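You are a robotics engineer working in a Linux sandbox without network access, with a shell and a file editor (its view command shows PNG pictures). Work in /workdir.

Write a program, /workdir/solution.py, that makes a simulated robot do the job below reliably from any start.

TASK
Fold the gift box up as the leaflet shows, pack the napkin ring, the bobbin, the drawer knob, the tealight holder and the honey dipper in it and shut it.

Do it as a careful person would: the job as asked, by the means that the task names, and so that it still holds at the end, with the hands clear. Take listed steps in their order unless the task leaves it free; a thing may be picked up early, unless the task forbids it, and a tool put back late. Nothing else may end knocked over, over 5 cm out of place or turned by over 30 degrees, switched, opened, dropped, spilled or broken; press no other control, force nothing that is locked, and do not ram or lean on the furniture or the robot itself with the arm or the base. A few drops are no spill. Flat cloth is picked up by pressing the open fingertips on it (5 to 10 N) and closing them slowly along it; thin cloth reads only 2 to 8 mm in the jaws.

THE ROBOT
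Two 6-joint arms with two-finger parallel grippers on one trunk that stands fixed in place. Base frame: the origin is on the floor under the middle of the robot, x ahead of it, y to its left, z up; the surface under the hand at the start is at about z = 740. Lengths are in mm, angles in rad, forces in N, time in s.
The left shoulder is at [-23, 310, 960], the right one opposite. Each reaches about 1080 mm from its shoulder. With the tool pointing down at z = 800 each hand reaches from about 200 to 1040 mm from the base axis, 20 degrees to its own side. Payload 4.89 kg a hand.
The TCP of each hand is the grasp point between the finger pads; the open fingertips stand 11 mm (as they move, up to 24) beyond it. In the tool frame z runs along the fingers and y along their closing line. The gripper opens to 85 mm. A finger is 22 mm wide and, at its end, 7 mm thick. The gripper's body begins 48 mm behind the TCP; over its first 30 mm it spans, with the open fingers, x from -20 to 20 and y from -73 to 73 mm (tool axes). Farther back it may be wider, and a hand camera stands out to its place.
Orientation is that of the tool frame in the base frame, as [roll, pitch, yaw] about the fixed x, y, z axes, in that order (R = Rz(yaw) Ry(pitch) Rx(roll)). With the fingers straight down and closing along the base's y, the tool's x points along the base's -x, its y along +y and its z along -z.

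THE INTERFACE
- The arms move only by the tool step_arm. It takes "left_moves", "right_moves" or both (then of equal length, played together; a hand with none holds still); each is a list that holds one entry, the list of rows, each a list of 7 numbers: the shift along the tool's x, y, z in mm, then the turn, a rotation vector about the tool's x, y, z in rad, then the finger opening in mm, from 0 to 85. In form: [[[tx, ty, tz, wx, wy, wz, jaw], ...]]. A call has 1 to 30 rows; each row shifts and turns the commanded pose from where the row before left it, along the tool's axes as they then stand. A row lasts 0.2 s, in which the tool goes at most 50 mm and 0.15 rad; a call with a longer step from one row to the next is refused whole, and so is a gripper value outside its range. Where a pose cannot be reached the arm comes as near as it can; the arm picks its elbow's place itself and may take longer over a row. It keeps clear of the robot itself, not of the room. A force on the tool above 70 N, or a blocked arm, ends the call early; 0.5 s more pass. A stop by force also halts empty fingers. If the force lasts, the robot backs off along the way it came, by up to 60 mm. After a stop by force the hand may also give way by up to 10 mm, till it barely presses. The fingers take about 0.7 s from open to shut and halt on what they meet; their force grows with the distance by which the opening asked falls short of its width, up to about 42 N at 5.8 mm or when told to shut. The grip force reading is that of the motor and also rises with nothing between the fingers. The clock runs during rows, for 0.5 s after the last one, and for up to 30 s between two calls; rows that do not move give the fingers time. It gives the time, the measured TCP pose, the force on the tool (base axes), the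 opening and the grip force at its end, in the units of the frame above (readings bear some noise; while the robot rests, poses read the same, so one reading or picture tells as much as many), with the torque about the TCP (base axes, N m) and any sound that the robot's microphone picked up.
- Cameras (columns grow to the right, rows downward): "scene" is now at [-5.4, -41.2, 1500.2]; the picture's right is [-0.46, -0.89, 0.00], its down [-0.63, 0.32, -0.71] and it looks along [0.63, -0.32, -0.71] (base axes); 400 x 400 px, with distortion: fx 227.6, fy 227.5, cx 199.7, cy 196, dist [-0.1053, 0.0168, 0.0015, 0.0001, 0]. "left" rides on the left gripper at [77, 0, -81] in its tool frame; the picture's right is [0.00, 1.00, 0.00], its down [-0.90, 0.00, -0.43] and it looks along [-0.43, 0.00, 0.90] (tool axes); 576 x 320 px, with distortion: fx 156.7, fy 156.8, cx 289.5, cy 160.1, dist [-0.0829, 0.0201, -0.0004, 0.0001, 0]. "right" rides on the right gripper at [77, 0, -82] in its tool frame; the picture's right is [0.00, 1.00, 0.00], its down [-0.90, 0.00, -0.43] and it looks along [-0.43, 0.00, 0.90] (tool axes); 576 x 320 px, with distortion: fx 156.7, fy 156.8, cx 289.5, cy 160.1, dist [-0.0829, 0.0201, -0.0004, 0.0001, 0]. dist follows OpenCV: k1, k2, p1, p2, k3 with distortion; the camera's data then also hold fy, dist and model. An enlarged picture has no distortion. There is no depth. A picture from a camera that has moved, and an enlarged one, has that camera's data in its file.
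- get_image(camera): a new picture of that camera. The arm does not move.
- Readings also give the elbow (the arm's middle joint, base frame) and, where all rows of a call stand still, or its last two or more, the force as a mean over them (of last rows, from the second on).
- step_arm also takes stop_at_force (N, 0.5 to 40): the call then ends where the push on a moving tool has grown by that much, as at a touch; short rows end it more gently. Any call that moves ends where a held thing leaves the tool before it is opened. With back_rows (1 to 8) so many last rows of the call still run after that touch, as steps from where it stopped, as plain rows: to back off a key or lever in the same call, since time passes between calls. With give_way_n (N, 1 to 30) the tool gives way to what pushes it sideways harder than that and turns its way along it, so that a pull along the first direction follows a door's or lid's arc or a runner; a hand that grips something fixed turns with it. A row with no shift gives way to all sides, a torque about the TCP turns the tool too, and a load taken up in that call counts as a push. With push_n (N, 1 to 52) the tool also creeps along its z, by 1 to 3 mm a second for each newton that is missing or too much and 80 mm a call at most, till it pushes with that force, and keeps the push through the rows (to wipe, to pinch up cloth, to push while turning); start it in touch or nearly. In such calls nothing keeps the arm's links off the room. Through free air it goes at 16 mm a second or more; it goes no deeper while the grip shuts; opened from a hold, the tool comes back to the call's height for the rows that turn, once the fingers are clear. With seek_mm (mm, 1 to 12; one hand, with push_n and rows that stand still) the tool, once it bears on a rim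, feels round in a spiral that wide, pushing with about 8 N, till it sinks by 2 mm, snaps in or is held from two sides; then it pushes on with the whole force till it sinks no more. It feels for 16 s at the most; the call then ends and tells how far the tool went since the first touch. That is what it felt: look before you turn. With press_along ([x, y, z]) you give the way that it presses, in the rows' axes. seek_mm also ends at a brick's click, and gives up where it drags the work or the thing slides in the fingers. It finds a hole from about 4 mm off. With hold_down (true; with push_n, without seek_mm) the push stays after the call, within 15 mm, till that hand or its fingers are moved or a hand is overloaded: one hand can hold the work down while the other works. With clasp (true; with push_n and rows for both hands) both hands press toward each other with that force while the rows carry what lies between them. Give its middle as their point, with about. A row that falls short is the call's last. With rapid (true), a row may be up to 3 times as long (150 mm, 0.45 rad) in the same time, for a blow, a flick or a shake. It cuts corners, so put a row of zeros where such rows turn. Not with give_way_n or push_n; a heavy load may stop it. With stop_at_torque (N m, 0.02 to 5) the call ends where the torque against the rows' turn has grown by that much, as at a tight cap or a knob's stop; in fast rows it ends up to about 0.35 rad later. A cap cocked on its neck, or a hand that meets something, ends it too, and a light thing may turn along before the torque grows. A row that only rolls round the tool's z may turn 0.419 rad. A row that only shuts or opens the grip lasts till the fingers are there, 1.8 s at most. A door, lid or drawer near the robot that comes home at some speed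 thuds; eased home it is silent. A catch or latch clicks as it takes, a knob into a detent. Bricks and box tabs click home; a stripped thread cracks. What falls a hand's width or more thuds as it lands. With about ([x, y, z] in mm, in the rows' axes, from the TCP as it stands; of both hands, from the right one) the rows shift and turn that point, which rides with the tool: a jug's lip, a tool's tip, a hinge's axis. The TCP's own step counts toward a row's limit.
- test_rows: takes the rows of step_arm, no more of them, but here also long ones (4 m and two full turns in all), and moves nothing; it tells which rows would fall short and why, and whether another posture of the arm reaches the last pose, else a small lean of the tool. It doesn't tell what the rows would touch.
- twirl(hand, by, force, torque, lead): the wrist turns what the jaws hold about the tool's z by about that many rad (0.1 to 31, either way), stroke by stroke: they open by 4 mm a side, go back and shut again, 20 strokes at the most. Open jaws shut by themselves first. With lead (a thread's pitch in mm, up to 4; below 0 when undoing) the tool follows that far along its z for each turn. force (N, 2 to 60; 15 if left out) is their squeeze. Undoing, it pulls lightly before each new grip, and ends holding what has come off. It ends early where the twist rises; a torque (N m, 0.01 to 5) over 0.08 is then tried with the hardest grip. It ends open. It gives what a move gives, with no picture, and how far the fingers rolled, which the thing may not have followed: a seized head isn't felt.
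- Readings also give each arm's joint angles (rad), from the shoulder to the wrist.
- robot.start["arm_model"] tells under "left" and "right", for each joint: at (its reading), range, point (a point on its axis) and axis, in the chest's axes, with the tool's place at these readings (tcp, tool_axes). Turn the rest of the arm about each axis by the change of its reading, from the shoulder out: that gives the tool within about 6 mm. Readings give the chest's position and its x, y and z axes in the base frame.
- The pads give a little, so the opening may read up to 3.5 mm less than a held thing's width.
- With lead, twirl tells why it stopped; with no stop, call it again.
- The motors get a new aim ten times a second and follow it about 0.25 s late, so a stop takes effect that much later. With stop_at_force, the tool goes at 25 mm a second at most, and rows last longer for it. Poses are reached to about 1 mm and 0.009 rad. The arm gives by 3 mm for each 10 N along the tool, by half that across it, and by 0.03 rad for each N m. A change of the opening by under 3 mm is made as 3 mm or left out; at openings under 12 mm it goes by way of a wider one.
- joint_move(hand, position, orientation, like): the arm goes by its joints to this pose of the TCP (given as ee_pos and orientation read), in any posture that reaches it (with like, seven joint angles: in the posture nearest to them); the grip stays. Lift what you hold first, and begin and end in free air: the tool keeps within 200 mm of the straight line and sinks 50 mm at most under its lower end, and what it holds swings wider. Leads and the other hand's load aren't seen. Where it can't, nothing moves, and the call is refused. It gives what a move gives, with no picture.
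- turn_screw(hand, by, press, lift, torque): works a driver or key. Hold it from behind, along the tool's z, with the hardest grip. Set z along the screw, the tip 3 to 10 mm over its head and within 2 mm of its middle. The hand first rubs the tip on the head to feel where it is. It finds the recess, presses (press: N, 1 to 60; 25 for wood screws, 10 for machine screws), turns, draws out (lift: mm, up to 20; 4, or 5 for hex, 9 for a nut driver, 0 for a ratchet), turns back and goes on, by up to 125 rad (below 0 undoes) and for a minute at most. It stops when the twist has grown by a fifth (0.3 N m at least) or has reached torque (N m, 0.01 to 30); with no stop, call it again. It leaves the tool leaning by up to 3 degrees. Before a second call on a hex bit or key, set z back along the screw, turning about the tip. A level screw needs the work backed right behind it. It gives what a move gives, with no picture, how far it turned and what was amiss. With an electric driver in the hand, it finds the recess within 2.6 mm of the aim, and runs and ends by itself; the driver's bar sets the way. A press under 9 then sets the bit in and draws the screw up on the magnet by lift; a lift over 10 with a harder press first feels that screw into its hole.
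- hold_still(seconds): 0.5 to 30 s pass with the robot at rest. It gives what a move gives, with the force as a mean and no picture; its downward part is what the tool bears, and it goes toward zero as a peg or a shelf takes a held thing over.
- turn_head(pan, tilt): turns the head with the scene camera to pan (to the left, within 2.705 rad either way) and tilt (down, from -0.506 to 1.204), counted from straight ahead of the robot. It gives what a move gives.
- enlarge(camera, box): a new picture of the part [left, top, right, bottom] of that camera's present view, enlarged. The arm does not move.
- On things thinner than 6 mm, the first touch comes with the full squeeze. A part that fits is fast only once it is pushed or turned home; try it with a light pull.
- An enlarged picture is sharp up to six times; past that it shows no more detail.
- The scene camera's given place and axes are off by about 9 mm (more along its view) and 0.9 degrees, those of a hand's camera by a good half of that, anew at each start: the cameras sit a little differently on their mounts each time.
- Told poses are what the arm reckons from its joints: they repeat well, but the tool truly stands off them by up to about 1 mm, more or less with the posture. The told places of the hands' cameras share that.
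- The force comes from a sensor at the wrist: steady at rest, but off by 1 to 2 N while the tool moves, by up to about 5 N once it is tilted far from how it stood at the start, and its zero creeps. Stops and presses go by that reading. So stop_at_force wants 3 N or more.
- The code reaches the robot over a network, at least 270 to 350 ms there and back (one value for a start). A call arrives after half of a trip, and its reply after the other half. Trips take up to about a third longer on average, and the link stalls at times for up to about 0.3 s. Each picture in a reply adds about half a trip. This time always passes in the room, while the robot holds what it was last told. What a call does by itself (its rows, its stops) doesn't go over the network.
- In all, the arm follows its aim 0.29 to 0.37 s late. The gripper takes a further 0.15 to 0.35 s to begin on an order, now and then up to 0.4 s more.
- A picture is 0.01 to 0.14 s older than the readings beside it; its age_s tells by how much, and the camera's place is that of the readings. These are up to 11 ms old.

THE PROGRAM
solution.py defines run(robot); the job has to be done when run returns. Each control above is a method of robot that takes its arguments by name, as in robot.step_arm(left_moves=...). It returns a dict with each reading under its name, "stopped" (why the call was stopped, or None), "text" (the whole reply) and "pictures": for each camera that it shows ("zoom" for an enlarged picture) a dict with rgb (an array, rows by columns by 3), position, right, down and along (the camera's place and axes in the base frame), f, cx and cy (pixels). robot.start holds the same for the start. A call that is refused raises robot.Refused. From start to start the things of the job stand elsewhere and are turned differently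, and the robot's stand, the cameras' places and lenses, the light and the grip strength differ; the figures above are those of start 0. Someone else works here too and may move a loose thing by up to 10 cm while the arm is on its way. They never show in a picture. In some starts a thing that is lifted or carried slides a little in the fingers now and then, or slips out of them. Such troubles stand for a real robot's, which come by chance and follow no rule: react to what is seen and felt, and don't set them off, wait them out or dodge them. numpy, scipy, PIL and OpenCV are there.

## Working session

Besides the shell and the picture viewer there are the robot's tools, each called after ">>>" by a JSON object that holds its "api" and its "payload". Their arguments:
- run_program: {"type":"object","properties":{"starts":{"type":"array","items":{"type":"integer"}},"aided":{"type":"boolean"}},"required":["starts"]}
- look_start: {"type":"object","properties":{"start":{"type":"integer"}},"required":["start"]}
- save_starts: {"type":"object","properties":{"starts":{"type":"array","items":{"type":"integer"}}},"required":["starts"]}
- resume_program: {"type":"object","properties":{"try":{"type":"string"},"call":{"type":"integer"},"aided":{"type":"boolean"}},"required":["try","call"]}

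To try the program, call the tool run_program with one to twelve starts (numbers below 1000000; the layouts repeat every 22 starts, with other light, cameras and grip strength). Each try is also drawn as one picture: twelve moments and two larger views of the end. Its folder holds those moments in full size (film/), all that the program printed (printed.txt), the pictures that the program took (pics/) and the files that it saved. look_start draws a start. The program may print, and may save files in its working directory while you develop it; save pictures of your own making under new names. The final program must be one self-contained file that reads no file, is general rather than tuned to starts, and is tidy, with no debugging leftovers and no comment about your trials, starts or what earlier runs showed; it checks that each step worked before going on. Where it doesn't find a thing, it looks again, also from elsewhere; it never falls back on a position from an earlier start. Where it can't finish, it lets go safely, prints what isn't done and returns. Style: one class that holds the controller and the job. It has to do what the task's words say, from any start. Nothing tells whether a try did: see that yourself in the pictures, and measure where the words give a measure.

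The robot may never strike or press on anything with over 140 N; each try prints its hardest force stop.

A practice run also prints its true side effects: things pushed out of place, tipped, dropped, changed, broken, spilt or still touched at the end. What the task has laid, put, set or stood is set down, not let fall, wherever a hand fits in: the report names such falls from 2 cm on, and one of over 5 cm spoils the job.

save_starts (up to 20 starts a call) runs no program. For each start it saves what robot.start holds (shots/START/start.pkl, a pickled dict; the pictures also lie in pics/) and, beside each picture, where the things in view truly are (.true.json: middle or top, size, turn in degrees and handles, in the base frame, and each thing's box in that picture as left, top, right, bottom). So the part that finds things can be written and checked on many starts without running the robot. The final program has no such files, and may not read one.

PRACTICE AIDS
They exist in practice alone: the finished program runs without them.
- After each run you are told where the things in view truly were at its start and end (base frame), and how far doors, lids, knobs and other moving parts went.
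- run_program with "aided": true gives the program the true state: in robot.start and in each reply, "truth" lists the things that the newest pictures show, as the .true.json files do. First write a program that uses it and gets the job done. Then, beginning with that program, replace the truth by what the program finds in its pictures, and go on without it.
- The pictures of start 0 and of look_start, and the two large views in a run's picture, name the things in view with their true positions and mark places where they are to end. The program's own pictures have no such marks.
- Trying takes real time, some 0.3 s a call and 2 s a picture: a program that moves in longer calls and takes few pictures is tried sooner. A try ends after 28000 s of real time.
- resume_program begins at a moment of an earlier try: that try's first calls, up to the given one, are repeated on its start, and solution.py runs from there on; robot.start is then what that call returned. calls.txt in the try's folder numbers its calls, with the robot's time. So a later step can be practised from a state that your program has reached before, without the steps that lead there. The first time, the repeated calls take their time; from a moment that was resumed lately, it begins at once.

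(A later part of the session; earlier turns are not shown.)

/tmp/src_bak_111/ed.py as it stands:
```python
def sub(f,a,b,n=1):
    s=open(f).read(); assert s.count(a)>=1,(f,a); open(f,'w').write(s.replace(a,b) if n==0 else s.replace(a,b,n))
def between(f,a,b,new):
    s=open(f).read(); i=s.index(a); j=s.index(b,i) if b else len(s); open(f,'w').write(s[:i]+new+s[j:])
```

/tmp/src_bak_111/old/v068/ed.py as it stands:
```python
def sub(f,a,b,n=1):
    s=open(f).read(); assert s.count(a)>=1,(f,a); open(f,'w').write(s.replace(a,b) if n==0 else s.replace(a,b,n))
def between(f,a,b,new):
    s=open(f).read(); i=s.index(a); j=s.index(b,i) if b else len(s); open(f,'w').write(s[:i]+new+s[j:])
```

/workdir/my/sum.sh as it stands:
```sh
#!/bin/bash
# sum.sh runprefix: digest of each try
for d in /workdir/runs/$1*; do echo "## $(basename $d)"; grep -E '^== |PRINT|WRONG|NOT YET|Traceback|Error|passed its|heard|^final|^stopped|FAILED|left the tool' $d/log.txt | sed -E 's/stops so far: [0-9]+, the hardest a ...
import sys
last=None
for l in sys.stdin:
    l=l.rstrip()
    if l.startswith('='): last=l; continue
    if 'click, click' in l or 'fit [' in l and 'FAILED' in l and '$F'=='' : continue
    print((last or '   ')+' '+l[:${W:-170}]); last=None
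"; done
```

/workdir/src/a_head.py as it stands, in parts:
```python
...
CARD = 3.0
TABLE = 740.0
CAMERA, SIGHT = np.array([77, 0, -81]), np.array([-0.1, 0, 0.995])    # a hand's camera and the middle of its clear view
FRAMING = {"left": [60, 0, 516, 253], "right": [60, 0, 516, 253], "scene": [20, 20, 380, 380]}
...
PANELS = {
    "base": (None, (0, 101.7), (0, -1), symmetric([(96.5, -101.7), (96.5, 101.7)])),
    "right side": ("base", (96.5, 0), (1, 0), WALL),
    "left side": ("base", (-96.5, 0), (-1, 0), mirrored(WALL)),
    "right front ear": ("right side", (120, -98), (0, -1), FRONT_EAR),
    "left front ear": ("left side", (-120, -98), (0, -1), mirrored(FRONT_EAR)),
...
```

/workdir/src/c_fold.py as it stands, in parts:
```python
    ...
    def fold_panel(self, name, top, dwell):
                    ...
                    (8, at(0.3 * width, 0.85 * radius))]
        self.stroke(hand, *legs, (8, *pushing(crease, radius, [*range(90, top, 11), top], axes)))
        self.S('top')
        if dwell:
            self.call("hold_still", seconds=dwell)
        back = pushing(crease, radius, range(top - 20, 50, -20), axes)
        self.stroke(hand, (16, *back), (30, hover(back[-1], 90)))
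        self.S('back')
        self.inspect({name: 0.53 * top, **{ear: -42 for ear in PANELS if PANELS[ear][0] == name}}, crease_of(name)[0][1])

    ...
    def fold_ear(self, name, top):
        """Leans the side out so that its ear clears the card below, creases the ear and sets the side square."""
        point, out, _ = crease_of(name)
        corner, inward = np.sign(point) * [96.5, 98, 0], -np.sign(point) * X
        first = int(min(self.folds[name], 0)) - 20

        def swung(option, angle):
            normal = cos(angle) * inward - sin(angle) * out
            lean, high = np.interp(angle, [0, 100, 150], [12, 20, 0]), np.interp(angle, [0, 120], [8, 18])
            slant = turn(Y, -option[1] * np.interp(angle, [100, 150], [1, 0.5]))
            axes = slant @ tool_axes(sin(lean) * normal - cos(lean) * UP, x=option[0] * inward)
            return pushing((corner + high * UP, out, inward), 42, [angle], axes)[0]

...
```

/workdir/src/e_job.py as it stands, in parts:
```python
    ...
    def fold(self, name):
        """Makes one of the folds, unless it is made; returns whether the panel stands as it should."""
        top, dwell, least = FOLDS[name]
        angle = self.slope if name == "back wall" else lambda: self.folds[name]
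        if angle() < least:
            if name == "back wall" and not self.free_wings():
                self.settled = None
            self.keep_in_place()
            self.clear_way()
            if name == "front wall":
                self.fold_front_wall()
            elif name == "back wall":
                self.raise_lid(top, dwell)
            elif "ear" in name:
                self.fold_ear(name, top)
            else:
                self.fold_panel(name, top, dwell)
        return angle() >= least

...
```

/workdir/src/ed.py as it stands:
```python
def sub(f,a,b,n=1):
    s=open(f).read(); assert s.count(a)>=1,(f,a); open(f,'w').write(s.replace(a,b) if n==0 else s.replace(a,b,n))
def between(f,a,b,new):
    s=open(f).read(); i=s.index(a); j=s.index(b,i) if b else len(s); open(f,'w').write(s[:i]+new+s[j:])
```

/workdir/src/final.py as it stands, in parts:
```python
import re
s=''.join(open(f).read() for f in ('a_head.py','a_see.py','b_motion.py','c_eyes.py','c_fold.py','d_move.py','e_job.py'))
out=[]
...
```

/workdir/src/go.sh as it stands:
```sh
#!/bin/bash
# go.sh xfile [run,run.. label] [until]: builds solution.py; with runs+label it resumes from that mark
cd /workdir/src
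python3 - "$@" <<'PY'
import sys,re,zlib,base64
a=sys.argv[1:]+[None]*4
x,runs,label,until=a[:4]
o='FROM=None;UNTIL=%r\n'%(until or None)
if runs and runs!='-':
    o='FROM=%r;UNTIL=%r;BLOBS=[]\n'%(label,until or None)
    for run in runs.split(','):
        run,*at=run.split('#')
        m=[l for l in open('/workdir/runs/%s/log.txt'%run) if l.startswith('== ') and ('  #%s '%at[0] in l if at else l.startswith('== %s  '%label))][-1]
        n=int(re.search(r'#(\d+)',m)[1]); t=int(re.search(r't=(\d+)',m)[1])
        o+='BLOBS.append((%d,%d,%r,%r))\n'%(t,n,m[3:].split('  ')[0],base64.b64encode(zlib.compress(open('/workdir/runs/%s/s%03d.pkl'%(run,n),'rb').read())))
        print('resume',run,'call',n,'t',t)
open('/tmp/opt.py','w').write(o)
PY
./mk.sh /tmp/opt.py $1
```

>>> {"api": "run_program", "payload": {"starts": [800009,800014,800015,800017,800018], "aided": true}}

```text
start 800009: the program ran to its end; ended at 738 s after 281 calls; force stops 1, the hardest at 87 N; side effects: none; picture: runs/120_start800009/film.png
truly, at the start (base frame, mm): gift box middle [645.0, 525.0, 742.0], turned 90.0 degrees; napkin ring middle [965.0, 378.0, 751.0], turned -121.0 degrees; gift box inside top [643.0, 525.0, 743.0], turned 90.0 degrees; bobbin middle [815.0, 161.0, 752.0], turned 18.0 degrees; drawer knob middle [1050.0, 190.0, 752.0], turned 20.0 degrees; tealight holder middle [887.0, 342.0, 751.0], turned -85.0 degrees; honey dipper middle [896.0, 135.0, 751.0], turned 70.0 degrees; gift box left lid wing middle [395.0, 416.0, 741.0], turned to 0.0 degrees (shut 90.0, open 0.0); gift box lid middle [398.0, 527.0, 741.0], turned to 0.1 degrees (shut 90.0, open 0.0); gift box left back ear middle [519.0, 406.0, 742.0], turned to -0.0 degrees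 (shut 90.0, open 0.0); gift box back wall middle [519.0, 526.0, 742.0], turned to -0.1 degrees (shut 90.0, open 0.0); gift box lid flap middle [282.0, 527.0, 741.0], turned to -0.0 degrees (shut 90.0, open 0.0); gift box right lid wing middle [396.0, 638.0, 741.0], turned to 0.0 degrees (shut 90.0, open 0.0); gift box right back ear middle [520.0, 647.0, 742.0], turned to -0.0 degrees (shut 90.0, open 0.0); gift box left side middle [644.0, 405.0, 742.0], turned to -0.0 degrees (shut 90.0, open 0.0); gift box right side middle [645.0, 646.0, 742.0], turned to -0.0 degrees (shut 90.0, open 0.0)
truly, at the end (base frame, mm): gift box middle [678.0, 326.0, 742.0], turned 42.0 degrees; napkin ring middle [965.0, 378.0, 751.0], turned -121.0 degrees; gift box inside top [677.0, 327.0, 743.0], turned 42.0 degrees; bobbin middle [932.0, 254.0, 752.0], turned 18.0 degrees; drawer knob middle [1050.0, 190.0, 752.0], turned 20.0 degrees; tealight holder middle [887.0, 342.0, 751.0], turned -85.0 degrees; honey dipper middle [896.0, 135.0, 751.0], turned 70.0 degrees; gift box lid flap middle [434.0, 594.0, 742.0], turned to 0.0 degrees (shut 90.0, open 0.0); gift box lid middle [512.0, 508.0, 741.0], turned to 0.0 degrees (shut 90.0, open 0.0); gift box left lid wing middle [428.0, 436.0, 742.0], turned to 0.0 degrees (shut 90.0, open 0.0); gift box right lid wing middle [592.0, 585.0, 742.0], turned to 0.0 degrees (shut 90.0, open 0.0)
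truly, parts that move: gift box left lid wing turns from 90 (shut) to 0 (open) degrees: 0 at the start, 0 to 0 on the way, 0 at the end; gift box lid turns from 90 (shut) to 0 (open) degrees: 0.1 at the start, -0.1 to 0.1 on the way, 0 at the end; gift box left back ear turns from 90 (shut) to 0 (open) degrees: -0 at the start, -75.5 to -0 on the way, -43.1 at the end; gift box back wall turns from 90 (shut) to 0 (open) degrees: -0.1 at the start, -0.1 to 0.1 on the way, -0 at the end; gift box lid flap turns from 90 (shut) to 0 (open) degrees: -0 at the start, -0 to -0 on the way, 0 at the end; gift box right lid wing turns from 90 (shut) to 0 (open) degrees: 0 at the start, 0 to 0 on the way, 0 at the end; gift box right back ear turns from 90 (shut) to 0 (open) degrees: -0 at the start, -78.9 to 158.8 on the way, 81.7 at the end; gift box left side turns from 90 (shut) to 0 (open) degrees: -0 at the start, -0 to 159.9 on the way, 35.2 at the end
washed out: left
Trying again: not all the things are to be seen.
Trying again: not all the things are to be seen.
Trying again: a hand ran into something.
Trying again: the box is not where it was.
Not done: left back ear; front wall; back wall; right lid wing; lid flap; left lid wing; back wall; honey dipper; tealight holder; napkin ring; bobbin; drawer knob; shut

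start 800014: the program ran to its end; ended at 966 s after 364 calls; force stops 0; side effects: none; picture: runs/120_start800014/film.png
truly, at the start (base frame, mm): gift box middle [801.0, 324.0, 741.0], turned 26.0 degrees; napkin ring middle [886.0, 77.0, 751.0], turned -81.0 degrees; gift box inside top [801.0, 325.0, 743.0], turned 26.0 degrees; bobbin middle [988.0, 106.0, 752.0], turned -123.0 degrees; drawer knob middle [998.0, 261.0, 754.0], turned 143.0 degrees; tealight holder middle [948.0, 5.0, 751.0], turned -142.0 degrees; honey dipper middle [1083.0, 193.0, 751.0], turned -175.0 degrees; gift box left back ear middle [638.0, 384.0, 741.0], turned to 0.0 degrees (shut 90.0, open 0.0); gift box left side middle [693.0, 271.0, 741.0], turned to 0.0 degrees (shut 90.0, open 0.0); gift box left lid wing middle [593.0, 500.0, 741.0], turned to 0.0 degrees (shut 90.0, open 0.0); gift box back wall middle [746.0, 437.0, 741.0], turned to -0.0 degrees (shut 90.0, open 0.0); gift box lid middle [694.0, 545.0, 741.0], turned to 0.0 degrees (shut 90.0, open 0.0); gift box left front ear middle [749.0, 157.0, 741.0], turned to -0.0 degrees (shut 90.0, open 0.0); gift box front wall middle [856.0, 211.0, 741.0], turned to -0.0 degrees (shut 90.0, open 0.0); gift box right back ear middle [855.0, 489.0, 741.0], turned to 0.0 degrees (shut 90.0, open 0.0); gift box lid flap middle [643.0, 650.0, 741.0], turned to 0.0 degrees (shut 90.0, open 0.0)
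truly, at the end (base frame, mm): gift box middle [604.0, 246.0, 741.0], turned 44.0 degrees; gift box inside top [603.0, 247.0, 743.0], turned 44.0 degrees; drawer knob middle [661.0, 241.0, 755.0], turned 75.0 degrees; tealight holder middle [568.0, 225.0, 754.0], turned 143.0 degrees; honey dipper middle [554.0, 291.0, 754.0], turned 44.0 degrees
truly, parts that move: gift box left back ear turns from 90 (shut) to 0 (open) degrees: 0 at the start, -75.1 to 159.4 on the way, 89.4 at the end; gift box left side turns from 90 (shut) to 0 (open) degrees: 0 at the start, 0 to 159.7 on the way, 89.4 at the end; gift box left lid wing turns from 90 (shut) to 0 (open) degrees: 0 at the start, 0 to 172 on the way, 97 at the end; gift box back wall turns from 90 (shut) to 0 (open) degrees: -0 at the start, -0 to 90.5 on the way, 87.5 at the end; gift box lid turns from 90 (shut) to 0 (open) degrees: 0 at the start, -0.4 to 93.8 on the way, 93.8 at the end; gift box left front ear turns from 90 (shut) to 0 (open) degrees: -0 at the start, -75.1 to 142.5 on the way, 89.6 at the end; gift box front wall turns from 90 (shut) to 0 (open) degrees: -0 at the start, -0.1 to 92.4 on the way, 89.4 at the end; gift box right back ear turns from 90 (shut) to 0 (open) degrees: 0 at the start, -78.9 to 158.9 on the way, 89.4 at the end
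washed out: left
The box is folded, packed and shut.

start 800015: the program ran to its end; ended at 939 s after 356 calls; force stops 0; side effects: none; picture: runs/120_start800015/film.png
truly, at the start (base frame, mm): gift box middle [740.0, 289.0, 741.0], turned 36.0 degrees; napkin ring middle [1092.0, 231.0, 751.0], turned -107.0 degrees; gift box inside top [739.0, 291.0, 743.0], turned 36.0 degrees; bobbin middle [831.0, 19.0, 752.0], turned -10.0 degrees; drawer knob middle [944.0, 337.0, 752.0], turned 116.0 degrees; tealight holder middle [1019.0, 141.0, 751.0], turned -37.0 degrees; honey dipper middle [892.0, 152.0, 753.0], turned 145.0 degrees; gift box left lid wing middle [504.0, 427.0, 741.0], turned to 0.0 degrees (shut 90.0, open 0.0); gift box left back ear middle [569.0, 321.0, 741.0], turned to 0.0 degrees (shut 90.0, open 0.0); gift box lid middle [596.0, 489.0, 741.0], turned to 0.0 degrees (shut 90.0, open 0.0); gift box back wall middle [666.0, 392.0, 741.0], turned to -0.0 degrees (shut 90.0, open 0.0); gift box left front ear middle [716.0, 116.0, 741.0], turned to -0.0 degrees (shut 90.0, open 0.0); gift box lid flap middle [528.0, 583.0, 741.0], turned to 0.0 degrees (shut 90.0, open 0.0); gift box left side middle [642.0, 219.0, 741.0], turned to 0.0 degrees (shut 90.0, open 0.0); gift box right lid wing middle [684.0, 557.0, 741.0], turned to 0.0 degrees (shut 90.0, open 0.0); gift box right back ear middle [764.0, 461.0, 741.0], turned to 0.0 degrees (shut 90.0, open 0.0)
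truly, at the end (base frame, mm): gift box middle [615.0, 239.0, 741.0], turned 43.0 degrees; napkin ring middle [646.0, 284.0, 754.0], turned -19.0 degrees; gift box inside top [614.0, 240.0, 743.0], turned 43.0 degrees; bobbin middle [628.0, 183.0, 755.0], turned -12.0 degrees; drawer knob middle [670.0, 232.0, 755.0], turned -171.0 degrees; tealight holder middle [581.0, 225.0, 754.0], turned -99.0 degrees
truly, parts that move: gift box left lid wing turns from 90 (shut) to 0 (open) degrees: 0 at the start, 0 to 172 on the way, 98.2 at the end; gift box left back ear turns from 90 (shut) to 0 (open) degrees: 0 at the start, -74.6 to 160.5 on the way, 89.8 at the end; gift box lid turns from 90 (shut) to 0 (open) degrees: 0 at the start, -1.6 to 94.2 on the way, 94.2 at the end; gift box back wall turns from 90 (shut) to 0 (open) degrees: -0 at the start, -0 to 90.5 on the way, 87.7 at the end; gift box left front ear turns from 90 (shut) to 0 (open) degrees: -0 at the start, -74.7 to 145.6 on the way, 89.6 at the end; gift box lid flap turns from 90 (shut) to 0 (open) degrees: 0 at the start, 0 to 129.1 on the way, 85.6 at the end; gift box left side turns from 90 (shut) to 0 (open) degrees: 0 at the start, 0 to 159.6 on the way, 89.5 at the end; gift box right lid wing turns from 90 (shut) to 0 (open) degrees: 0 at the start, 0 to 172 on the way, 97.1 at the end
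washed out: left
The box is folded, packed and shut.

start 800017: the program ran to its end; ended at 786 s after 304 calls; force stops 0; side effects: none; picture: runs/120_start800017/film.png
truly, at the start (base frame, mm): gift box middle [656.0, -215.0, 742.0], turned -4.0 degrees; napkin ring middle [686.0, -600.0, 751.0], turned -24.0 degrees; gift box inside top [656.0, -213.0, 743.0], turned -4.0 degrees; bobbin middle [755.0, -498.0, 752.0], turned 56.0 degrees; drawer knob middle [551.0, -522.0, 752.0], turned -133.0 degrees; tealight holder middle [901.0, -409.0, 751.0], turned -116.0 degrees; honey dipper middle [863.0, -489.0, 751.0], turned 11.0 degrees; gift box left back ear middle [543.0, -82.0, 742.0], turned to -0.0 degrees (shut 90.0, open 0.0); gift box left front ear middle [527.0, -334.0, 742.0], turned to -0.0 degrees (shut 90.0, open 0.0); gift box left side middle [535.0, -207.0, 742.0], turned to -0.0 degrees (shut 90.0, open 0.0); gift box left lid wing middle [561.0, 41.0, 741.0], turned to 0.0 degrees (shut 90.0, open 0.0); gift box back wall middle [664.0, -89.0, 742.0], turned to -0.1 degrees (shut 90.0, open 0.0); gift box inner wall middle [644.0, -394.0, 742.0], turned to 0.0 degrees (shut 90.0, open 0.0); gift box wall top middle [646.0, -367.0, 742.0], turned to 0.0 degrees (shut 90.0, open 0.0); gift box lid middle [671.0, 31.0, 741.0], turned to 0.1 degrees (shut 90.0, open 0.0); gift box front wall middle [648.0, -340.0, 742.0], turned to -0.0 degrees (shut 90.0, open 0.0)
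truly, at the end (base frame, mm): gift box middle [572.0, -152.0, 741.0], turned 1.0 degrees; napkin ring middle [614.0, -140.0, 754.0], turned 37.0 degrees; gift box inside top [572.0, -151.0, 743.0], turned 1.0 degrees; bobbin middle [542.0, -200.0, 755.0], turned 4.0 degrees; drawer knob middle [610.0, -193.0, 755.0], turned -58.0 degrees; honey dipper middle [570.0, -87.0, 754.0], turned 1.0 degrees; vane middle [545.0, 483.0, 768.0], turned -90.0 degrees; vane middle [601.0, 483.0, 768.0], turned -90.0 degrees; vane hub middle [570.0, 655.0, 749.0], turned -90.0 degrees; vane middle [657.0, 483.0, 768.0], turned -90.0 degrees
truly, parts that move: gift box left back ear turns from 90 (shut) to 0 (open) degrees: -0 at the start, -73.6 to 159.9 on the way, 89.4 at the end; gift box left front ear turns from 90 (shut) to 0 (open) degrees: -0 at the start, -73.6 to 142.8 on the way, 89.6 at the end; gift box left side turns from 90 (shut) to 0 (open) degrees: -0 at the start, -0 to 159.3 on the way, 89.3 at the end; gift box left lid wing turns from 90 (shut) to 0 (open) degrees: 0 at the start, 0 to 172 on the way, 98 at the end; gift box back wall turns from 90 (shut) to 0 (open) degrees: -0.1 at the start, -0.1 to 90.5 on the way, 87.5 at the end; gift box inner wall turns from 90 (shut) to 0 (open) degrees: 0 at the start, 0 to 111 on the way, 87.9 at the end; gift box wall top turns from 90 (shut) to 0 (open) degrees: 0 at the start, 0 to 97.9 on the way, 91.3 at the end; gift box lid turns from 90 (shut) to 0 (open) degrees: 0.1 at the start, -1.5 to 92.9 on the way, 92.9 at the end
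washed out: left
The box is folded, packed and shut.

start 800018: the program ran to its end; ended at 966 s after 376 calls; force stops 0; side effects: none; picture: runs/120_start800018/film.png
truly, at the start (base frame, mm): gift box middle [576.0, 468.0, 742.0], turned 68.0 degrees; napkin ring middle [876.0, 293.0, 751.0], turned 143.0 degrees; gift box inside top [575.0, 468.0, 743.0], turned 68.0 degrees; bobbin middle [999.0, 379.0, 752.0], turned 4.0 degrees; drawer knob middle [972.0, 251.0, 752.0], turned -117.0 degrees; tealight holder middle [923.0, 178.0, 751.0], turned -179.0 degrees; honey dipper middle [822.0, 80.0, 751.0], turned 81.0 degrees; gift box left back ear middle [415.0, 404.0, 742.0], turned to -0.0 degrees (shut 90.0, open 0.0); gift box back wall middle [460.0, 515.0, 742.0], turned to -0.1 degrees (shut 90.0, open 0.0); gift box left side middle [531.0, 356.0, 742.0], turned to -0.0 degrees (shut 90.0, open 0.0); gift box left lid wing middle [303.0, 459.0, 741.0], turned to 0.0 degrees (shut 90.0, open 0.0); gift box lid middle [348.0, 561.0, 741.0], turned to 0.1 degrees (shut 90.0, open 0.0); gift box right back ear middle [506.0, 627.0, 742.0], turned to -0.0 degrees (shut 90.0, open 0.0); gift box right lid wing middle [387.0, 665.0, 741.0], turned to 0.0 degrees (shut 90.0, open 0.0); gift box right side middle [622.0, 579.0, 742.0], turned to -0.0 degrees (shut 90.0, open 0.0); gift box lid flap middle [241.0, 605.0, 741.0], turned to -0.0 degrees (shut 90.0, open 0.0)
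truly, at the end (base frame, mm): gift box middle [624.0, 318.0, 741.0], turned 44.0 degrees; napkin ring middle [646.0, 357.0, 754.0], turned -158.0 degrees; gift box inside top [622.0, 319.0, 743.0], turned 44.0 degrees; bobbin middle [635.0, 263.0, 755.0], turned -54.0 degrees; drawer knob middle [682.0, 309.0, 755.0], turned -103.0 degrees; tealight holder middle [585.0, 298.0, 754.0], turned -120.0 degrees; honey dipper middle [581.0, 367.0, 754.0], turned 44.0 degrees; gift box back wall middle [552.0, 392.0, 766.0], turned to 87.5 degrees (shut 90.0, open 0.0); gift box right back ear middle [605.0, 437.0, 766.0], turned to 89.5 degrees (shut 90.0, open 0.0); gift box left back ear middle [505.0, 340.0, 766.0], turned to 89.5 degrees (shut 90.0, open 0.0)
truly, parts that move: gift box left back ear turns from 90 (shut) to 0 (open) degrees: -0 at the start, -73.5 to 161.4 on the way, 89.5 at the end; gift box back wall turns from 90 (shut) to 0 (open) degrees: -0.1 at the start, -0.1 to 90.5 on the way, 87.5 at the end; gift box left side turns from 90 (shut) to 0 (open) degrees: -0 at the start, -0 to 159.2 on the way, 89.5 at the end; gift box left lid wing turns from 90 (shut) to 0 (open) degrees: 0 at the start, 0 to 166.5 on the way, 94.9 at the end; gift box lid turns from 90 (shut) to 0 (open) degrees: 0.1 at the start, -2.7 to 94.2 on the way, 94.2 at the end; gift box right back ear turns from 90 (shut) to 0 (open) degrees: -0 at the start, -78.9 to 159.1 on the way, 89.5 at the end; gift box right lid wing turns from 90 (shut) to 0 (open) degrees: 0 at the start, 0 to 172 on the way, 96.7 at the end; gift box right side turns from 90 (shut) to 0 (open) degrees: -0 at the start, -0 to 161 on the way, 89.1 at the end
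washed out: left
Trying again: not all the things are to be seen.
The box is folded, packed and shut.
```

```bash
cd /workdir; W=140 my/sum.sh 120 | cut -c1-160
```

```text
## 120_start800009
    PRINT washed out: left
=survey#0 PRINT Trying again: not all the things are to be seen.
=survey#31 PRINT Trying again: not all the things are to be seen.
=left side#126  WRONG {'left back ear': (-21, -42.7)}
=left back ear#175  ! 451.9 stopped in row 27 (left hand): the force on the tool passed its limit at 87 N
    PRINT Trying again: a hand ran into something.
=left back ear#185 PRINT Trying again: the box is not where it was.
     WRONG {'left back ear': (-77, -43.2)}
=left back ear#222  WRONG {'left back ear': (24, -43.3)}
    NOT YET #233 591.5 R [-25.1 -32.4 219.3] F [ 0 -2 0] j85 d[-0.4 -1.3] 0.1
=left back ear#233  WRONG {'left back ear': (3, -43.3)}
    NOT YET #245 629.1 R [-38.2 17.3 218.5] F [ 0 -1 0] j85 d[-0.6 -1. ] -0.1
=left back ear#245  WRONG {'left back ear': (3, -43.3)}
    NOT YET #256 661.5 R [-39.2 16.3 218.7] F [ 0 -1 0] j85 d[-0.7 -1.2] 0.1
=left back ear#256  WRONG {'left back ear': (15, -43.2)}
    NOT YET #267 694.4 R [-28.1 -31.3 219.2] F [ 0 -1 0] j85 d[-0.3 -1.4] 0.2
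=left back ear#267  WRONG {'left back ear': (3, -43.1)}
    NOT YET #278 729.4 R [-38.7 17. 218.8] F [ 0 -2 0] j85 d[-0.6 -1.2] -0.0
    PRINT Not done: left back ear; front wall; back wall; right lid wing; lid flap; left lid wing; back wall; honey dipper; tealight holder; nap
=end#280 final #281 737.2 d[-0.7 -1.1] 0.0 LBE=-43 RBE=82 LS=35 RS=89 LFE=79 RFE=74
## 120_start800014
    PRINT washed out: left
=left back ear#117  WRONG {'left back ear': (93, 82.3)}
=left lid wing#217  WRONG {'left lid wing': (108, 97.2)}
=shut#340 PRINT The box is folded, packed and shut.
=end#363 final #364 965.8 d[-0.8 -0.1] -0.2 LBE=89 LS=89 LW=97 BW=88 lid=94 LFE=90 FW=89 RBE=89 flap=86 WT=87 IW=92 RS=89 RFE=90 RW=97
## 120_start800015
    PRINT washed out: left
=back wall#170  WRONG {'back wall': (31, -0.0)}
=left lid wing#218  WRONG {'left lid wing': (126, 98.5)}
=shut#332 PRINT The box is folded, packed and shut.
=end#355 final #356 938.3 d[0.1 0.9] -0.2 LW=98 LBE=90 lid=94 BW=88 LFE=90 flap=86 LS=90 RW=97 RBE=90 FW=89 RS=89 IW=94 WT=86 RFE=90
## 120_start800017
    PRINT washed out: left
=shut#280 PRINT The box is folded, packed and shut.
=end#303 final #304 785.3 d[-1.5 1.3] 0.5 LBE=89 LFE=90 LS=89 LW=98 BW=88 IW=88 WT=91 lid=93 FW=89 RBE=89 RS=89 RW=97 RFE=90 flap=87
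## 120_start800018
    PRINT washed out: left
=survey#0 PRINT Trying again: not all the things are to be seen.
=left front ear#120  WRONG {'left front ear': (93, 73.2)}
=left lid wing#235  WRONG {'left lid wing': (130, 95.1)}
=shut#352 PRINT The box is folded, packed and shut.
=end#375 final #376 965.6 d[1.3 1.4] -0.1 LBE=90 BW=88 LS=90 LW=95 lid=94 RBE=90 RW=97 RS=89 flap=86 LFE=90 FW=89 WT=89 IW=90 RFE=90
```

```bash
cd /workdir/src; grep -n "^FOLDS" -A8 a_head.py; PYTHONPATH=. python3 - <<'E'
from ed import *
sub('c_fold.py','first = int(min(self.folds[name], 0)) - 20','first = int(min(self.folds[name], EAR_REST)) - 20')
sub('c_fold.py','**{ear: -42 for ear in PANELS','**{ear: EAR_REST for ear in PANELS')
sub('a_head.py','TABLE = 740.0\n','EAR_REST = -42    # the angle to which an ear is bent outward when its side is creased\nTABLE = 740.0\n')
sub('e_job.py','''                self.fold_ear(name, top)
''','''                self.fold(PANELS[name][0])
                self.fold_ear(name, top)
''')
E
./go.sh x30.py; sed -n 130,302p c_fold.py
```

```text
65:FOLDS = {"right side": (176, 10, 82), "left side": (176, 10, 82),
66-         "right front ear": (145, 0, 55), "left front ear": (145, 0, 55),
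67-         "right back ear": (162, 0, 55), "left back ear": (162, 0, 55),
68-         "front wall": (140, 4, 82), "back wall": (94, 3, 27),
69-         "right lid wing": (180, 1, 90), "lid flap": (135, 0, 52), "left lid wing": (180, 1, 90)}
70-# The things to pack, in that order: length, width, brightness and warmth of colour, and the place for each in the box.
71-THINGS = {"honey dipper": (123, 23, 310, 0.19), "tealight holder": (55, 55, 350, 0.18),
72-          "napkin ring": (44, 44, 235, 0.26), "bobbin": (33, 33, 450, 0.11), "drawer knob": (34, 34, 215, 0.12)}
73-SLOTS = {"honey dipper": (0, 64), "tealight holder": (-42, 10), "napkin ring": (42, 12),
        if flat:
            crease = self.raise_front_wall(hand, crease, tool_axes(-UP, x=first * Y))
        if crease and self.roll_inner_wall(hand, crease, way):
            locked = "front wall", "wall top", "inner wall", "right front ear", "left front ear"
            self.folds.update(dict.fromkeys(locked, 90))
        self.inspect({"front wall": self.folds["front wall"]}, 0)

    def raise_front_wall(self, hand, crease, axes):
        """Stands the front wall up and bends its top over; returns its crease as felt if that worked."""
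        point, out, _ = crease
        if self.folds["front wall"] < 20:
            point = self.prise(hand, (point + 50 * out, out, UP), 51, axes, 21, 41)[0] - 50 * out
        at = functools.partial(beside, (point, out), axes)
        by_edge = [at(95 * cos(a), 95 * sin(a) - np.interp(a, [5, 30, 55], [9, 6, 5])) for a in (5, 8, 11, *range(15, 56, 5))]
        by_face = [at(radius * cos(a), radius * sin(a)) for a, radius in ((62, 90), (70, 90), (79, 89), (88, 88))]
        self.stroke(hand, (8, *by_edge), (10, *by_face)); self.S('up')
        # Pushed close to the wall's top first, the card breaks at the lower of the two creases there.
        self.stroke(hand, (6, at(0, 80), at(-4, 69), at(-14, 63), at(-24, 55.5))); self.S('near')
        self.stroke(hand, (12, at(-10, 66), at(2, 74), at(2, 89)),
                    (6, *[at(2 - 41 * sin(a), 47.8 + 41 * cos(a)) for a in (15, 30, 45, 60, 73, 85)])); self.S('over')
        for back in (3.5, 7, 1):    # the ears must lie flat against the wall, or the inner wall lands on them
            self.stroke(hand, (2, at(back - 41, 51.4))); self.S('back')
            down = [at(back - 22 - radius * sin(a), 47.8 + radius * cos(a)) for a, radius in ((95, 20), (110, 21), (125, 22), (140, 23), (147, 25))]
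            self.stroke(hand, (3, *down), stop_at_force=26)
            bent = self.pose(hand)[0][2] < 45 + TIP
            if bent:
                self.S('down')
                self.call("hold_still", seconds=4)
                break
            self.S('stopped')
        self.stroke(hand, (14, at(-40, 50), at(-20, 70), at(10, 90), at(50, 115))); self.S('off')
        self.folds.update({"front wall": 52, "wall top": 57 if bent else 24, "inner wall": 28})
        return (point - out, out, UP) if bent else None

    def roll_inner_wall(self, hand, crease, way):
        """Takes the front wall between the fingers and rolls the inner wall down; returns whether its tabs clicked."""
        at, nip = functools.partial(astride, crease, way), functools.partial(nipping, crease, way)
        clicks = self.clicks
        self.stroke(hand, (25, at(52, 80, 40, 85), at(48, 30, 40, 85)),
                    (8, *[at(*place, 40, 85) for place in ((34, 23), (24, 26), (12, 33), (1, 38))]),
                    (4, at(1, 42, 40, 72), at(1, 42, 40, 60), at(1, 40, 40, 55)))
        self.S('on')
        self.stroke(hand, (4, *[rolled(crease, way, a) for a in range(70, 151, 8)]))
        self.S('rolled')
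        self.call("hold_still", seconds=2)
        nips = [nip(inside, 18, -15) for inside in (22, 18, 14, 11)]
        self.stroke(hand, (4, *nips, *[(*nips[-1][:2], 0)] * 3)); self.S('nipped')
        # Rocking walks the tabs over the base into their slots.
        for high, lean in itertools.product((22.5, 22.5, 18, 18), (-4, -19)):
            if self.clicks - clicks < 2:
                self.stroke(hand, (1.5, *[(*nip(7.5, high + 0.15 * lean, lean)[:2], 0)] * 2)); self.S('rock %d' % lean)
        wide = (*nip(8, 20, 0)[:2], 30)
        if self.clicks == clicks:
            self.stroke(hand, (5, *[rolled(crease, way, a) for a in range(150, 69, -16)], at(1, 42, 40, 85)),
                        (12, at(24, 26, 40, 85), at(48, 30, 40, 85), at(52, 80, 40, 85)))
            self.folds["inner wall"] = 50
            return False
        top = touching(crease[0] + [0, 4.2, 48.5], wide[1])
        self.stroke(hand, (4, *[(*self.aimed(hand)[:2], 30)] * 3, wide)); self.S('open')
        self.stroke(hand, (25, hover(wide, 66), *[hover(top, 66)] * 4), (8, shifted(top, 4 * UP)), (2, shifted(top, -11 * UP)))
        self.S('pressed')
        self.stroke(hand, (15, hover(top, 90)))
        self.S('off')
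        return True

    def free_wings(self):
        """The lid's wings that the fingers can get around, since they are off the table or stand out over its edge."""
        lifted = self.folds["back wall"] + self.folds["lid"] > 10
        return [name for name in ("right lid wing", "left lid wing") if lifted or self.folds[name] > 60
                or self.overhang(crease_of(name)[0] + 40 * crease_of(name)[1]) > 28]

    def raise_lid(self, top, dwell):
        """Stands the lid up by a wing, which creases the back wall, and eases it back to where it rests."""
        def pinch(option, angle, jaw, back=0):
            name, way, along, slant, swivel = option
            side, begun = np.sign(PANELS[name][1][0]), min(1, abs(angle - first) / 35)
            bent = self.folds["lid"] + begun * (6 - self.folds["lid"])
            folds = {name: max(self.folds[name], 45), "back wall": angle - bent, "lid": bent}
            rotation, shift = panel_frames(folds)[name]
            axes = rotation @ turn(UP, side * (slant + swivel * begun)) @ tool_axes(-side * X, y=way * UP)
            return rotation @ [side * 117, along, CARD / 2] + shift - (8 + back) * axes[:, 2], axes, jaw

        def poses(option):
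            return [pinch(option, first, wide, 60), *[pinch(option, a, 30) for a in np.linspace(first, top, 6)], pinch(option, 46, wide, 60)]
        first, flat = self.folds["back wall"] + self.folds["lid"], self.folds["left lid wing"] < 60
        wide = 80 if flat else 30
        options = list(itertools.product(self.free_wings(), (1, -1), (225, 285), (-10, 0, 15, 30, 45), (0, 28)))
        sweeps = [{}] + [{"back wall": 0.85 * angle, "lid": 0.15 * angle} for angle in np.linspace(40, top + 10, 7)]
        hand, option = self.set_up(poses, options, FRONT_SPOTS, 25, sweeps, lambda option: abs(option[3]) / 15 + option[4] / 6)
        self.S('option %s' % (option,))
        at = functools.partial(pinch, option)
        self.stroke(hand, (20, *[at(first, jaw, -0.3 * min(jaw, 60) * flat) for jaw in np.linspace(wide, 0, 7)], at(first, 0))); self.S('pinched')
        self.stroke(hand, (30, *[at(a, 0) for a in (first + 4, *np.arange(first + 10, top - 6, 8), top - 6, top)])); self.S('up!')
        self.call("hold_still", seconds=dwell)
        self.stroke(hand, (30, *[at(a, 0) for a in range(top - 8, 45, -8)], at(46, wide), at(46, wide), at(46, wide, 60))); self.S('off')
        self.folds[option[0]] = max(self.folds[option[0]], 22)
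        self.inspect({"back wall": 33}, 100)

    def shut_lid(self):
        """One hand brings the lid over and backs the box; the other tucks the flap in and presses the lid home."""
        def behind(option, angle, radius):
            spin, swing = option
            tilt, steep = np.interp(angle, [60, 130], [45, 30]), max(angle, 45)
            across = upward(180 - tilt)
            axes = turn(across, swing) @ leaning(90, tilt, spin)
            hinge = crease_of("back wall")[0] + 47.9 * upward(min(angle, 90))
            point = hinge + 193 * upward(angle) + 1.5 * upward(angle - 90)
            thick = 7 * np.clip(0.5 + 3 * across @ upward(steep + 90), 0, 1)
            place = point - (193 - radius) * upward(steep) - (40 + thick) * across - tip_length(80) * axes[:, 2]
            return place, axes, 80

        def upward(angle):
            return cos(angle) * Y + sin(angle) * UP

        def tucking(axes, lid, angle, further=0):
            return shifted(pushing(crease_of("lid flap", {"back wall": 90, "lid": lid}), 100 - lid, [angle], axes)[0], further * Y)

        def backing(axes):
            return touching(np.array([0, -104, 40]), axes, Y)

        def pressing(axes, y, z):
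            return touching(np.array([0, y, z]), axes)
        self.let_go()
        backs = list(itertools.product((90, -90), (0, 20, -20, 35, -35)))
        fronts = [turn(Y, swing) @ leaning(270, 30, spin) for spin, swing in itertools.product((0, 180), (0, 20, -20, 35, -35))]
        back_ways = [[shifted(behind(option, 24, 165), 60 * Y + 90 * UP), shifted(behind(option, 24, 165), 60 * Y),
                      *[behind(option, *step) for step in ((24, 165), (60, 165), (105, 165), (108, 65), (164, 69))]] for option in backs]
        front_ways = [[hover(backing(axes), 90), backing(axes), tucking(axes, 70, 50), pressing(axes, -75, 50)] for axes in fronts]
        scores = []
        for hand in HANDS:
            for a, b in itertools.product(self.workable(hand, back_ways), self.workable(OTHER[hand], front_ways)):
                room = min(a[2], b[2], gaps(a[1][:, None], RADII, b[1][None], RADII).min())
                swing = abs(backs[a[0]][1]) + 100 * abs(fronts[b[0]][0, 2])
                scores += [(min(room, 24) - 0.2 * swing - a[3] - b[3], hand, a[0], b[0])] * int(room > 0)
        if not scores:
            raise Trouble("the two hands find no room to shut the lid")
        _, hand, back, front = max(scores)
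        self.S('shut %s' % ((hand, backs[back], front, max(scores)[0]),))
        self.travel({hand: back_ways[back][0], OTHER[hand]: front_ways[front][0]})
        self.check_place()
        other, axes, at = OTHER[hand], fronts[front], functools.partial(behind, backs[back])
        self.stroke(other, (30, backing(axes)))
        over = (108, 65), (117, 65), (126, 65), (135, 66), (145, 67), (155, 68), (161, 69)
        self.stroke(hand, (25, *back_ways[back][1:3], *[at(a, 165) for a in range(33, 106, 9)]),
                    (14, *[at(*step) for step in over]))
        self.folds.update({"back wall": 84, "lid": 60})
        before = shifted(tucking(axes, 70, 20), 18 * UP - 22 * Y)
        self.stroke(other, (20, shifted(backing(axes), -35 * Y), before))
        for further in (7, 10, 13):    # the box and both hands give a little as the flap is pushed in
            self.stroke(hand, (6, at(161, 69)))
            self.S('over')
            self.stroke(other, (15, *[tucking(axes, 70, a) for a in (20, 50)]),
                        (6, *[tucking(axes, 70, a, further * (a - 50) / 56) for a in (65, 80, 92, 100, 106)]))
            self.S('tucked')
            # The finger eases off only once the flap's edge is well inside.
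            lids = (72, 74, 76, 78, 80, 82, 83, 85, 87, 87)
            self.play({hand: [at(93 + lid, 69) for lid in lids],
                       other: [tucking(axes, min(lid, 81), 106, np.interp(lid, [83, 87], [further, -1])) for lid in lids]})
            self.S('in %.1f' % (self.pose(hand)[0][2] - at(180, 69)[0][2]))
            self.stroke(other, (8, shifted(self.aimed(other), -24 * Y)), (25, pressing(axes, -130, 100), pressing(axes, -72, 100)))
            self.S('left')
            self.stroke(other, (5, pressing(axes, -72, 49)), stop_at_force=18)
            self.S('home')
            # A flap that lies on the wall holds the lid higher.
            if contact(self.pose(other))[2] + self.force(other)[2] / 4 < 52.8:
                break
            self.stroke(other, (20, pressing(axes, -72, 150), before))
        else:
            raise Trouble("the flap does not go in behind the front wall")
        self.play({h: between(self.aimed(h), [shifted(self.aimed(h), 60 * UP)], 12) for h in HANDS})
        self.S('up')
        self.folds["back wall"] = 88
        self.inspect({"lid": 92, "lid flap": 86}, 0, X - 0.8 * UP)
```

>>> {"api": "run_program", "payload": {"starts": [800009,800031], "aided": true}}

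```text
start 800009: the program ran to its end; ended at 1044 s after 401 calls; force stops 0; side effects: none; picture: runs/121_start800009/film.png
truly, at the start (base frame, mm): gift box middle [645.0, 525.0, 742.0], turned 90.0 degrees; napkin ring middle [965.0, 378.0, 751.0], turned -121.0 degrees; gift box inside top [643.0, 525.0, 743.0], turned 90.0 degrees; bobbin middle [815.0, 161.0, 752.0], turned 18.0 degrees; drawer knob middle [1050.0, 190.0, 752.0], turned 20.0 degrees; tealight holder middle [887.0, 342.0, 751.0], turned -85.0 degrees; honey dipper middle [896.0, 135.0, 751.0], turned 70.0 degrees; gift box left lid wing middle [395.0, 416.0, 741.0], turned to 0.0 degrees (shut 90.0, open 0.0); gift box lid middle [398.0, 527.0, 741.0], turned to 0.1 degrees (shut 90.0, open 0.0); gift box left back ear middle [519.0, 406.0, 742.0], turned to -0.0 degrees (shut 90.0, open 0.0); gift box back wall middle [519.0, 526.0, 742.0], turned to -0.1 degrees (shut 90.0, open 0.0); gift box lid flap middle [282.0, 527.0, 741.0], turned to -0.0 degrees (shut 90.0, open 0.0); gift box right lid wing middle [396.0, 638.0, 741.0], turned to 0.0 degrees (shut 90.0, open 0.0); gift box right back ear middle [520.0, 647.0, 742.0], turned to -0.0 degrees (shut 90.0, open 0.0); gift box left side middle [644.0, 405.0, 742.0], turned to -0.0 degrees (shut 90.0, open 0.0); gift box right side middle [645.0, 646.0, 742.0], turned to -0.0 degrees (shut 90.0, open 0.0)
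truly, at the end (base frame, mm): gift box middle [619.0, 360.0, 741.0], turned 44.0 degrees; napkin ring middle [643.0, 399.0, 754.0], turned -106.0 degrees; gift box inside top [618.0, 361.0, 743.0], turned 44.0 degrees; drawer knob middle [677.0, 352.0, 755.0], turned 22.0 degrees; tealight holder middle [585.0, 334.0, 754.0], turned -26.0 degrees; honey dipper middle [570.0, 405.0, 754.0], turned 44.0 degrees; gift box back wall middle [548.0, 433.0, 766.0], turned to 87.4 degrees (shut 90.0, open 0.0); gift box left back ear middle [501.0, 382.0, 766.0], turned to 89.4 degrees (shut 90.0, open 0.0); gift box right back ear middle [600.0, 479.0, 766.0], turned to 89.4 degrees (shut 90.0, open 0.0); gift box lid middle [615.0, 365.0, 789.0], turned to 93.1 degrees (shut 90.0, open 0.0)
truly, parts that move: gift box left lid wing turns from 90 (shut) to 0 (open) degrees: 0 at the start, 0 to 172 on the way, 96.6 at the end; gift box lid turns from 90 (shut) to 0 (open) degrees: 0.1 at the start, -2.1 to 93.1 on the way, 93.1 at the end; gift box left back ear turns from 90 (shut) to 0 (open) degrees: -0 at the start, -73.6 to 157.9 on the way, 89.4 at the end; gift box back wall turns from 90 (shut) to 0 (open) degrees: -0.1 at the start, -0.1 to 90.5 on the way, 87.4 at the end; gift box lid flap turns from 90 (shut) to 0 (open) degrees: -0 at the start, -0 to 131.2 on the way, 86.6 at the end; gift box right lid wing turns from 90 (shut) to 0 (open) degrees: 0 at the start, 0 to 172 on the way, 96.8 at the end; gift box right back ear turns from 90 (shut) to 0 (open) degrees: -0 at the start, -78.9 to 159.5 on the way, 89.4 at the end; gift box left side turns from 90 (shut) to 0 (open) degrees: -0 at the start, -0 to 159.3 on the way, 89.3 at the end
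washed out: left
Trying again: not all the things are to be seen.
Trying again: not all the things are to be seen.
The box is folded, packed and shut.

start 800031: the program ran to its end; ended at 550 s after 270 calls; force stops 0; side effects: bobbin on the floor; picture: runs/121_start800031/film.png
truly, at the start (base frame, mm): gift box middle [645.0, 525.0, 742.0], turned 90.0 degrees; napkin ring middle [965.0, 378.0, 751.0], turned -121.0 degrees; gift box inside top [643.0, 525.0, 743.0], turned 90.0 degrees; bobbin middle [815.0, 161.0, 752.0], turned 18.0 degrees; drawer knob middle [1050.0, 190.0, 752.0], turned 20.0 degrees; tealight holder middle [887.0, 342.0, 751.0], turned -85.0 degrees; honey dipper middle [896.0, 135.0, 751.0], turned 70.0 degrees; gift box back wall middle [519.0, 526.0, 742.0], turned to -0.1 degrees (shut 90.0, open 0.0); gift box left side middle [644.0, 405.0, 742.0], turned to -0.0 degrees (shut 90.0, open 0.0); gift box right side middle [645.0, 646.0, 742.0], turned to -0.0 degrees (shut 90.0, open 0.0); gift box left back ear middle [519.0, 406.0, 742.0], turned to -0.0 degrees (shut 90.0, open 0.0); gift box right back ear middle [520.0, 647.0, 742.0], turned to -0.0 degrees (shut 90.0, open 0.0); gift box front wall middle [771.0, 525.0, 742.0], turned to -0.0 degrees (shut 90.0, open 0.0); gift box wall top middle [798.0, 525.0, 742.0], turned to 0.0 degrees (shut 90.0, open 0.0); gift box left front ear middle [771.0, 404.0, 742.0], turned to -0.0 degrees (shut 90.0, open 0.0); gift box lid middle [398.0, 527.0, 741.0], turned to 0.1 degrees (shut 90.0, open 0.0)
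truly, at the end (base frame, mm): gift box middle [679.0, 300.0, 742.0], turned 46.0 degrees; napkin ring middle [973.0, 376.0, 751.0], turned -119.0 degrees; gift box inside top [678.0, 301.0, 743.0], turned 46.0 degrees; bobbin middle [606.0, -67.0, 12.0], turned -125.0 degrees; tealight holder middle [965.0, 316.0, 751.0], turned -82.0 degrees; honey dipper middle [896.0, 135.0, 751.0], turned 70.0 degrees; gift box lid flap middle [419.0, 553.0, 742.0], turned to 0.0 degrees (shut 90.0, open 0.0); gift box lid middle [502.0, 472.0, 741.0], turned to 0.0 degrees (shut 90.0, open 0.0); gift box left lid wing middle [423.0, 395.0, 742.0], turned to 0.0 degrees (shut 90.0, open 0.0); gift box right lid wing middle [577.0, 554.0, 742.0], turned to 0.0 degrees (shut 90.0, open 0.0)
truly, parts that move: gift box back wall turns from 90 (shut) to 0 (open) degrees: -0.1 at the start, -0.1 to -0 on the way, -0 at the end; gift box left side turns from 90 (shut) to 0 (open) degrees: -0 at the start, -0 to -0 on the way, 0 at the end; gift box right side turns from 90 (shut) to 0 (open) degrees: -0 at the start, -0 to -0 on the way, 0 at the end; gift box left back ear turns from 90 (shut) to 0 (open) degrees: -0 at the start, -0 to -0 on the way, 0 at the end; gift box right back ear turns from 90 (shut) to 0 (open) degrees: -0 at the start, -0 to -0 on the way, 0 at the end; gift box front wall turns from 90 (shut) to 0 (open) degrees: -0 at the start, -0 to -0 on the way, 0 at the end; gift box wall top turns from 90 (shut) to 0 (open) degrees: 0 at the start, 0 to 0 on the way, -0 at the end; gift box left front ear turns from 90 (shut) to 0 (open) degrees: -0 at the start, -0 to -0 on the way, 0 at the end
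washed out: left
Trying again: not all the things are to be seen.
solution.py:584: RuntimeWarning: invalid value encountered in divide
  "heading": angle + 90 * (sides[1] > sides[0]), "colour": np.median(colours[inside] / seen[inside, None], 0)})
Trying again: matrix contains invalid numeric entries.
Trying again: not all the things are to be seen.
Trying again: not all the things are to be seen.
Trying again: not all the things are to be seen.
Trying again: not all the things are to be seen.
Trying again: not all the things are to be seen.
Not done: survey; right side; left side; right front ear; left front ear; right back ear; left back ear; front wall; back wall; right lid wing; lid flap; left lid wing; back wall; honey dipper; tealight holder; napkin ring; bobbin; drawer knob; shut
```

```bash
cd /workdir; W=140 my/sum.sh 121 | cut -c1-160
```

```text
## 121_start800009
    PRINT washed out: left
=survey#0 PRINT Trying again: not all the things are to be seen.
=survey#31 PRINT Trying again: not all the things are to be seen.
=left back ear#168  WRONG {'left back ear': (93, 81.7)}
=shut#376  ! 1022.0 stopped in row 3 (left hand): the held thing left the tool
    PRINT The box is folded, packed and shut.
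=end#400 final #401 1043.4 d[-1.7 0. ] -0.5 LW=97 lid=93 LBE=89 BW=87 flap=87 RW=97 RBE=89 LS=89 RS=89 LFE=90 FW=89 WT=90 IW=89 RFE=90
## 121_start800031
    PRINT washed out: left
=survey#0 PRINT Trying again: not all the things are to be seen.
=survey#31 PRINT Trying again: matrix contains invalid numeric entries.
=survey#79 PRINT Trying again: not all the things are to be seen.
=survey#112 PRINT Trying again: not all the things are to be seen.
     ! 358.3 heard: thud, thud
=survey#180 PRINT Trying again: not all the things are to be seen.
=survey#210 PRINT Trying again: not all the things are to be seen.
=survey#240 PRINT Trying again: not all the things are to be seen.
    PRINT Not done: survey; right side; left side; right front ear; left front ear; right back ear; left back ear; front wall; back wall; right 
=end#269 final #270 549.3 d[-0.3 -0.6] 0.3
```

```bash
cd /workdir; PYTHONPATH=src python3 - <<'E'
from ed import *
sub('src/e_job.py','''                self.fold(PANELS[name][0])
''','')
E
sed -n 1,14p runs/121_start800031/log.txt | cut -c1-150; ls runs/121_start800031/v0[0-3]*; python3 my/vv.py r 121_start800031 1 2 4 6 8 9 11 13 15 17 19 21
```

```text
PRINT washed out: left
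== survey  #0 t=0 cpu=0
   fit [4, 6, 8, 9] ok [(440, 446), (279, 284), (405, 425), (170, 191)] [0.2 0.2 0.1] d[-1.5 -0.2] -0.1 |
things [0.7 1.1 0.9] #17 25.5 R [-526.6 -261.2  225.5] F [ 1 -1  1] j85 d[-1.7 -0.4] -0.1 
things [0.5 0.9 1. ] #19 29.4 R [-317.5  -14.2  257.6] F [ 0 -1  0] j85 d[-1.7 -0.4] -0.1 
things [0.5 0.9 1. ] #19 29.4 R [-317.5  -14.2  257.6] F [ 0 -1  0] j85 d[-1.7 -0.4] -0.1 
things [0.4 0.7 1. ] #21 34.5 R [-582.1 -235.   257.4] F [0 0 1] j85 d[-1.7 -0.4] -0.1 
things [0.4 0.7 1. ] #23 39.3 R [-145.7  218.1  220.1] F [ 0 -1  1] j85 d[-1.6 -0.3] -0.1 
things [0.4 0.9 1.1] #25 43.2 R [-225.3  -80.2  167. ] F [ 1 -2  2] j85 d[-1.4 -0.3] -0.0 
things [0.4 0.9 1.1] #27 48.4 d[-1.7 -0.4] -0.1 
PRINT Trying again: not all the things are to be seen.
   fit [31] ok [(416, 421)] [1.6 1.4 0.1] d[-1.  -0.7] -0.1 |
== survey  #31 t=60 cpu=12
   fit [35, 37, 39, 40] ok [(440, 445), (271, 274), (411, 432), (176, 192)] [0.2 0.2 0.1] d[-1.5 -0.1] -0.1 |
runs/121_start800031/v001.pkl
runs/121_start800031/v002.pkl
runs/121_start800031/v004.pkl
runs/121_start800031/v006.pkl
runs/121_start800031/v008.pkl
runs/121_start800031/v009.pkl
runs/121_start800031/v011.pkl
runs/121_start800031/v014.pkl
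runs/121_start800031/v017.pkl
runs/121_start800031/v019.pkl
runs/121_start800031/v021.pkl
runs/121_start800031/v023.pkl
runs/121_start800031/v025.pkl
runs/121_start800031/v027.pkl
runs/121_start800031/v031.pkl
runs/121_start800031/v032.pkl
runs/121_start800031/v033.pkl
runs/121_start800031/v035.pkl
runs/121_start800031/v037.pkl
runs/121_start800031/v039.pklTraceback (most recent call last):
  File "/workdir/my/vv.py", line 35, in <module>
    d,v=load(run,int(a)); im=draw(v,job(d,mode.count('t')),'r' not in mode); cv2.putText(im,'%s %s'%(a,v['camera']),(4,14),0,.5,(0,255,255)); ims.append(im)
        ~~~~^^^^^^^^^^^^
  File "/workdir/my/vv.py", line 6, in load
    d=pickle.load(open('/workdir/runs/%s/v%03d.pkl'%(run,n),'rb')); v=d['view']
                  ~~~~^^^^^^^^^^^^^^^^^^^^^^^^^^^^^^^^^^^^^^^^^^^
FileNotFoundError: [Errno 2] No such file or directory: '/workdir/runs/121_start800031/v013.pkl'
```

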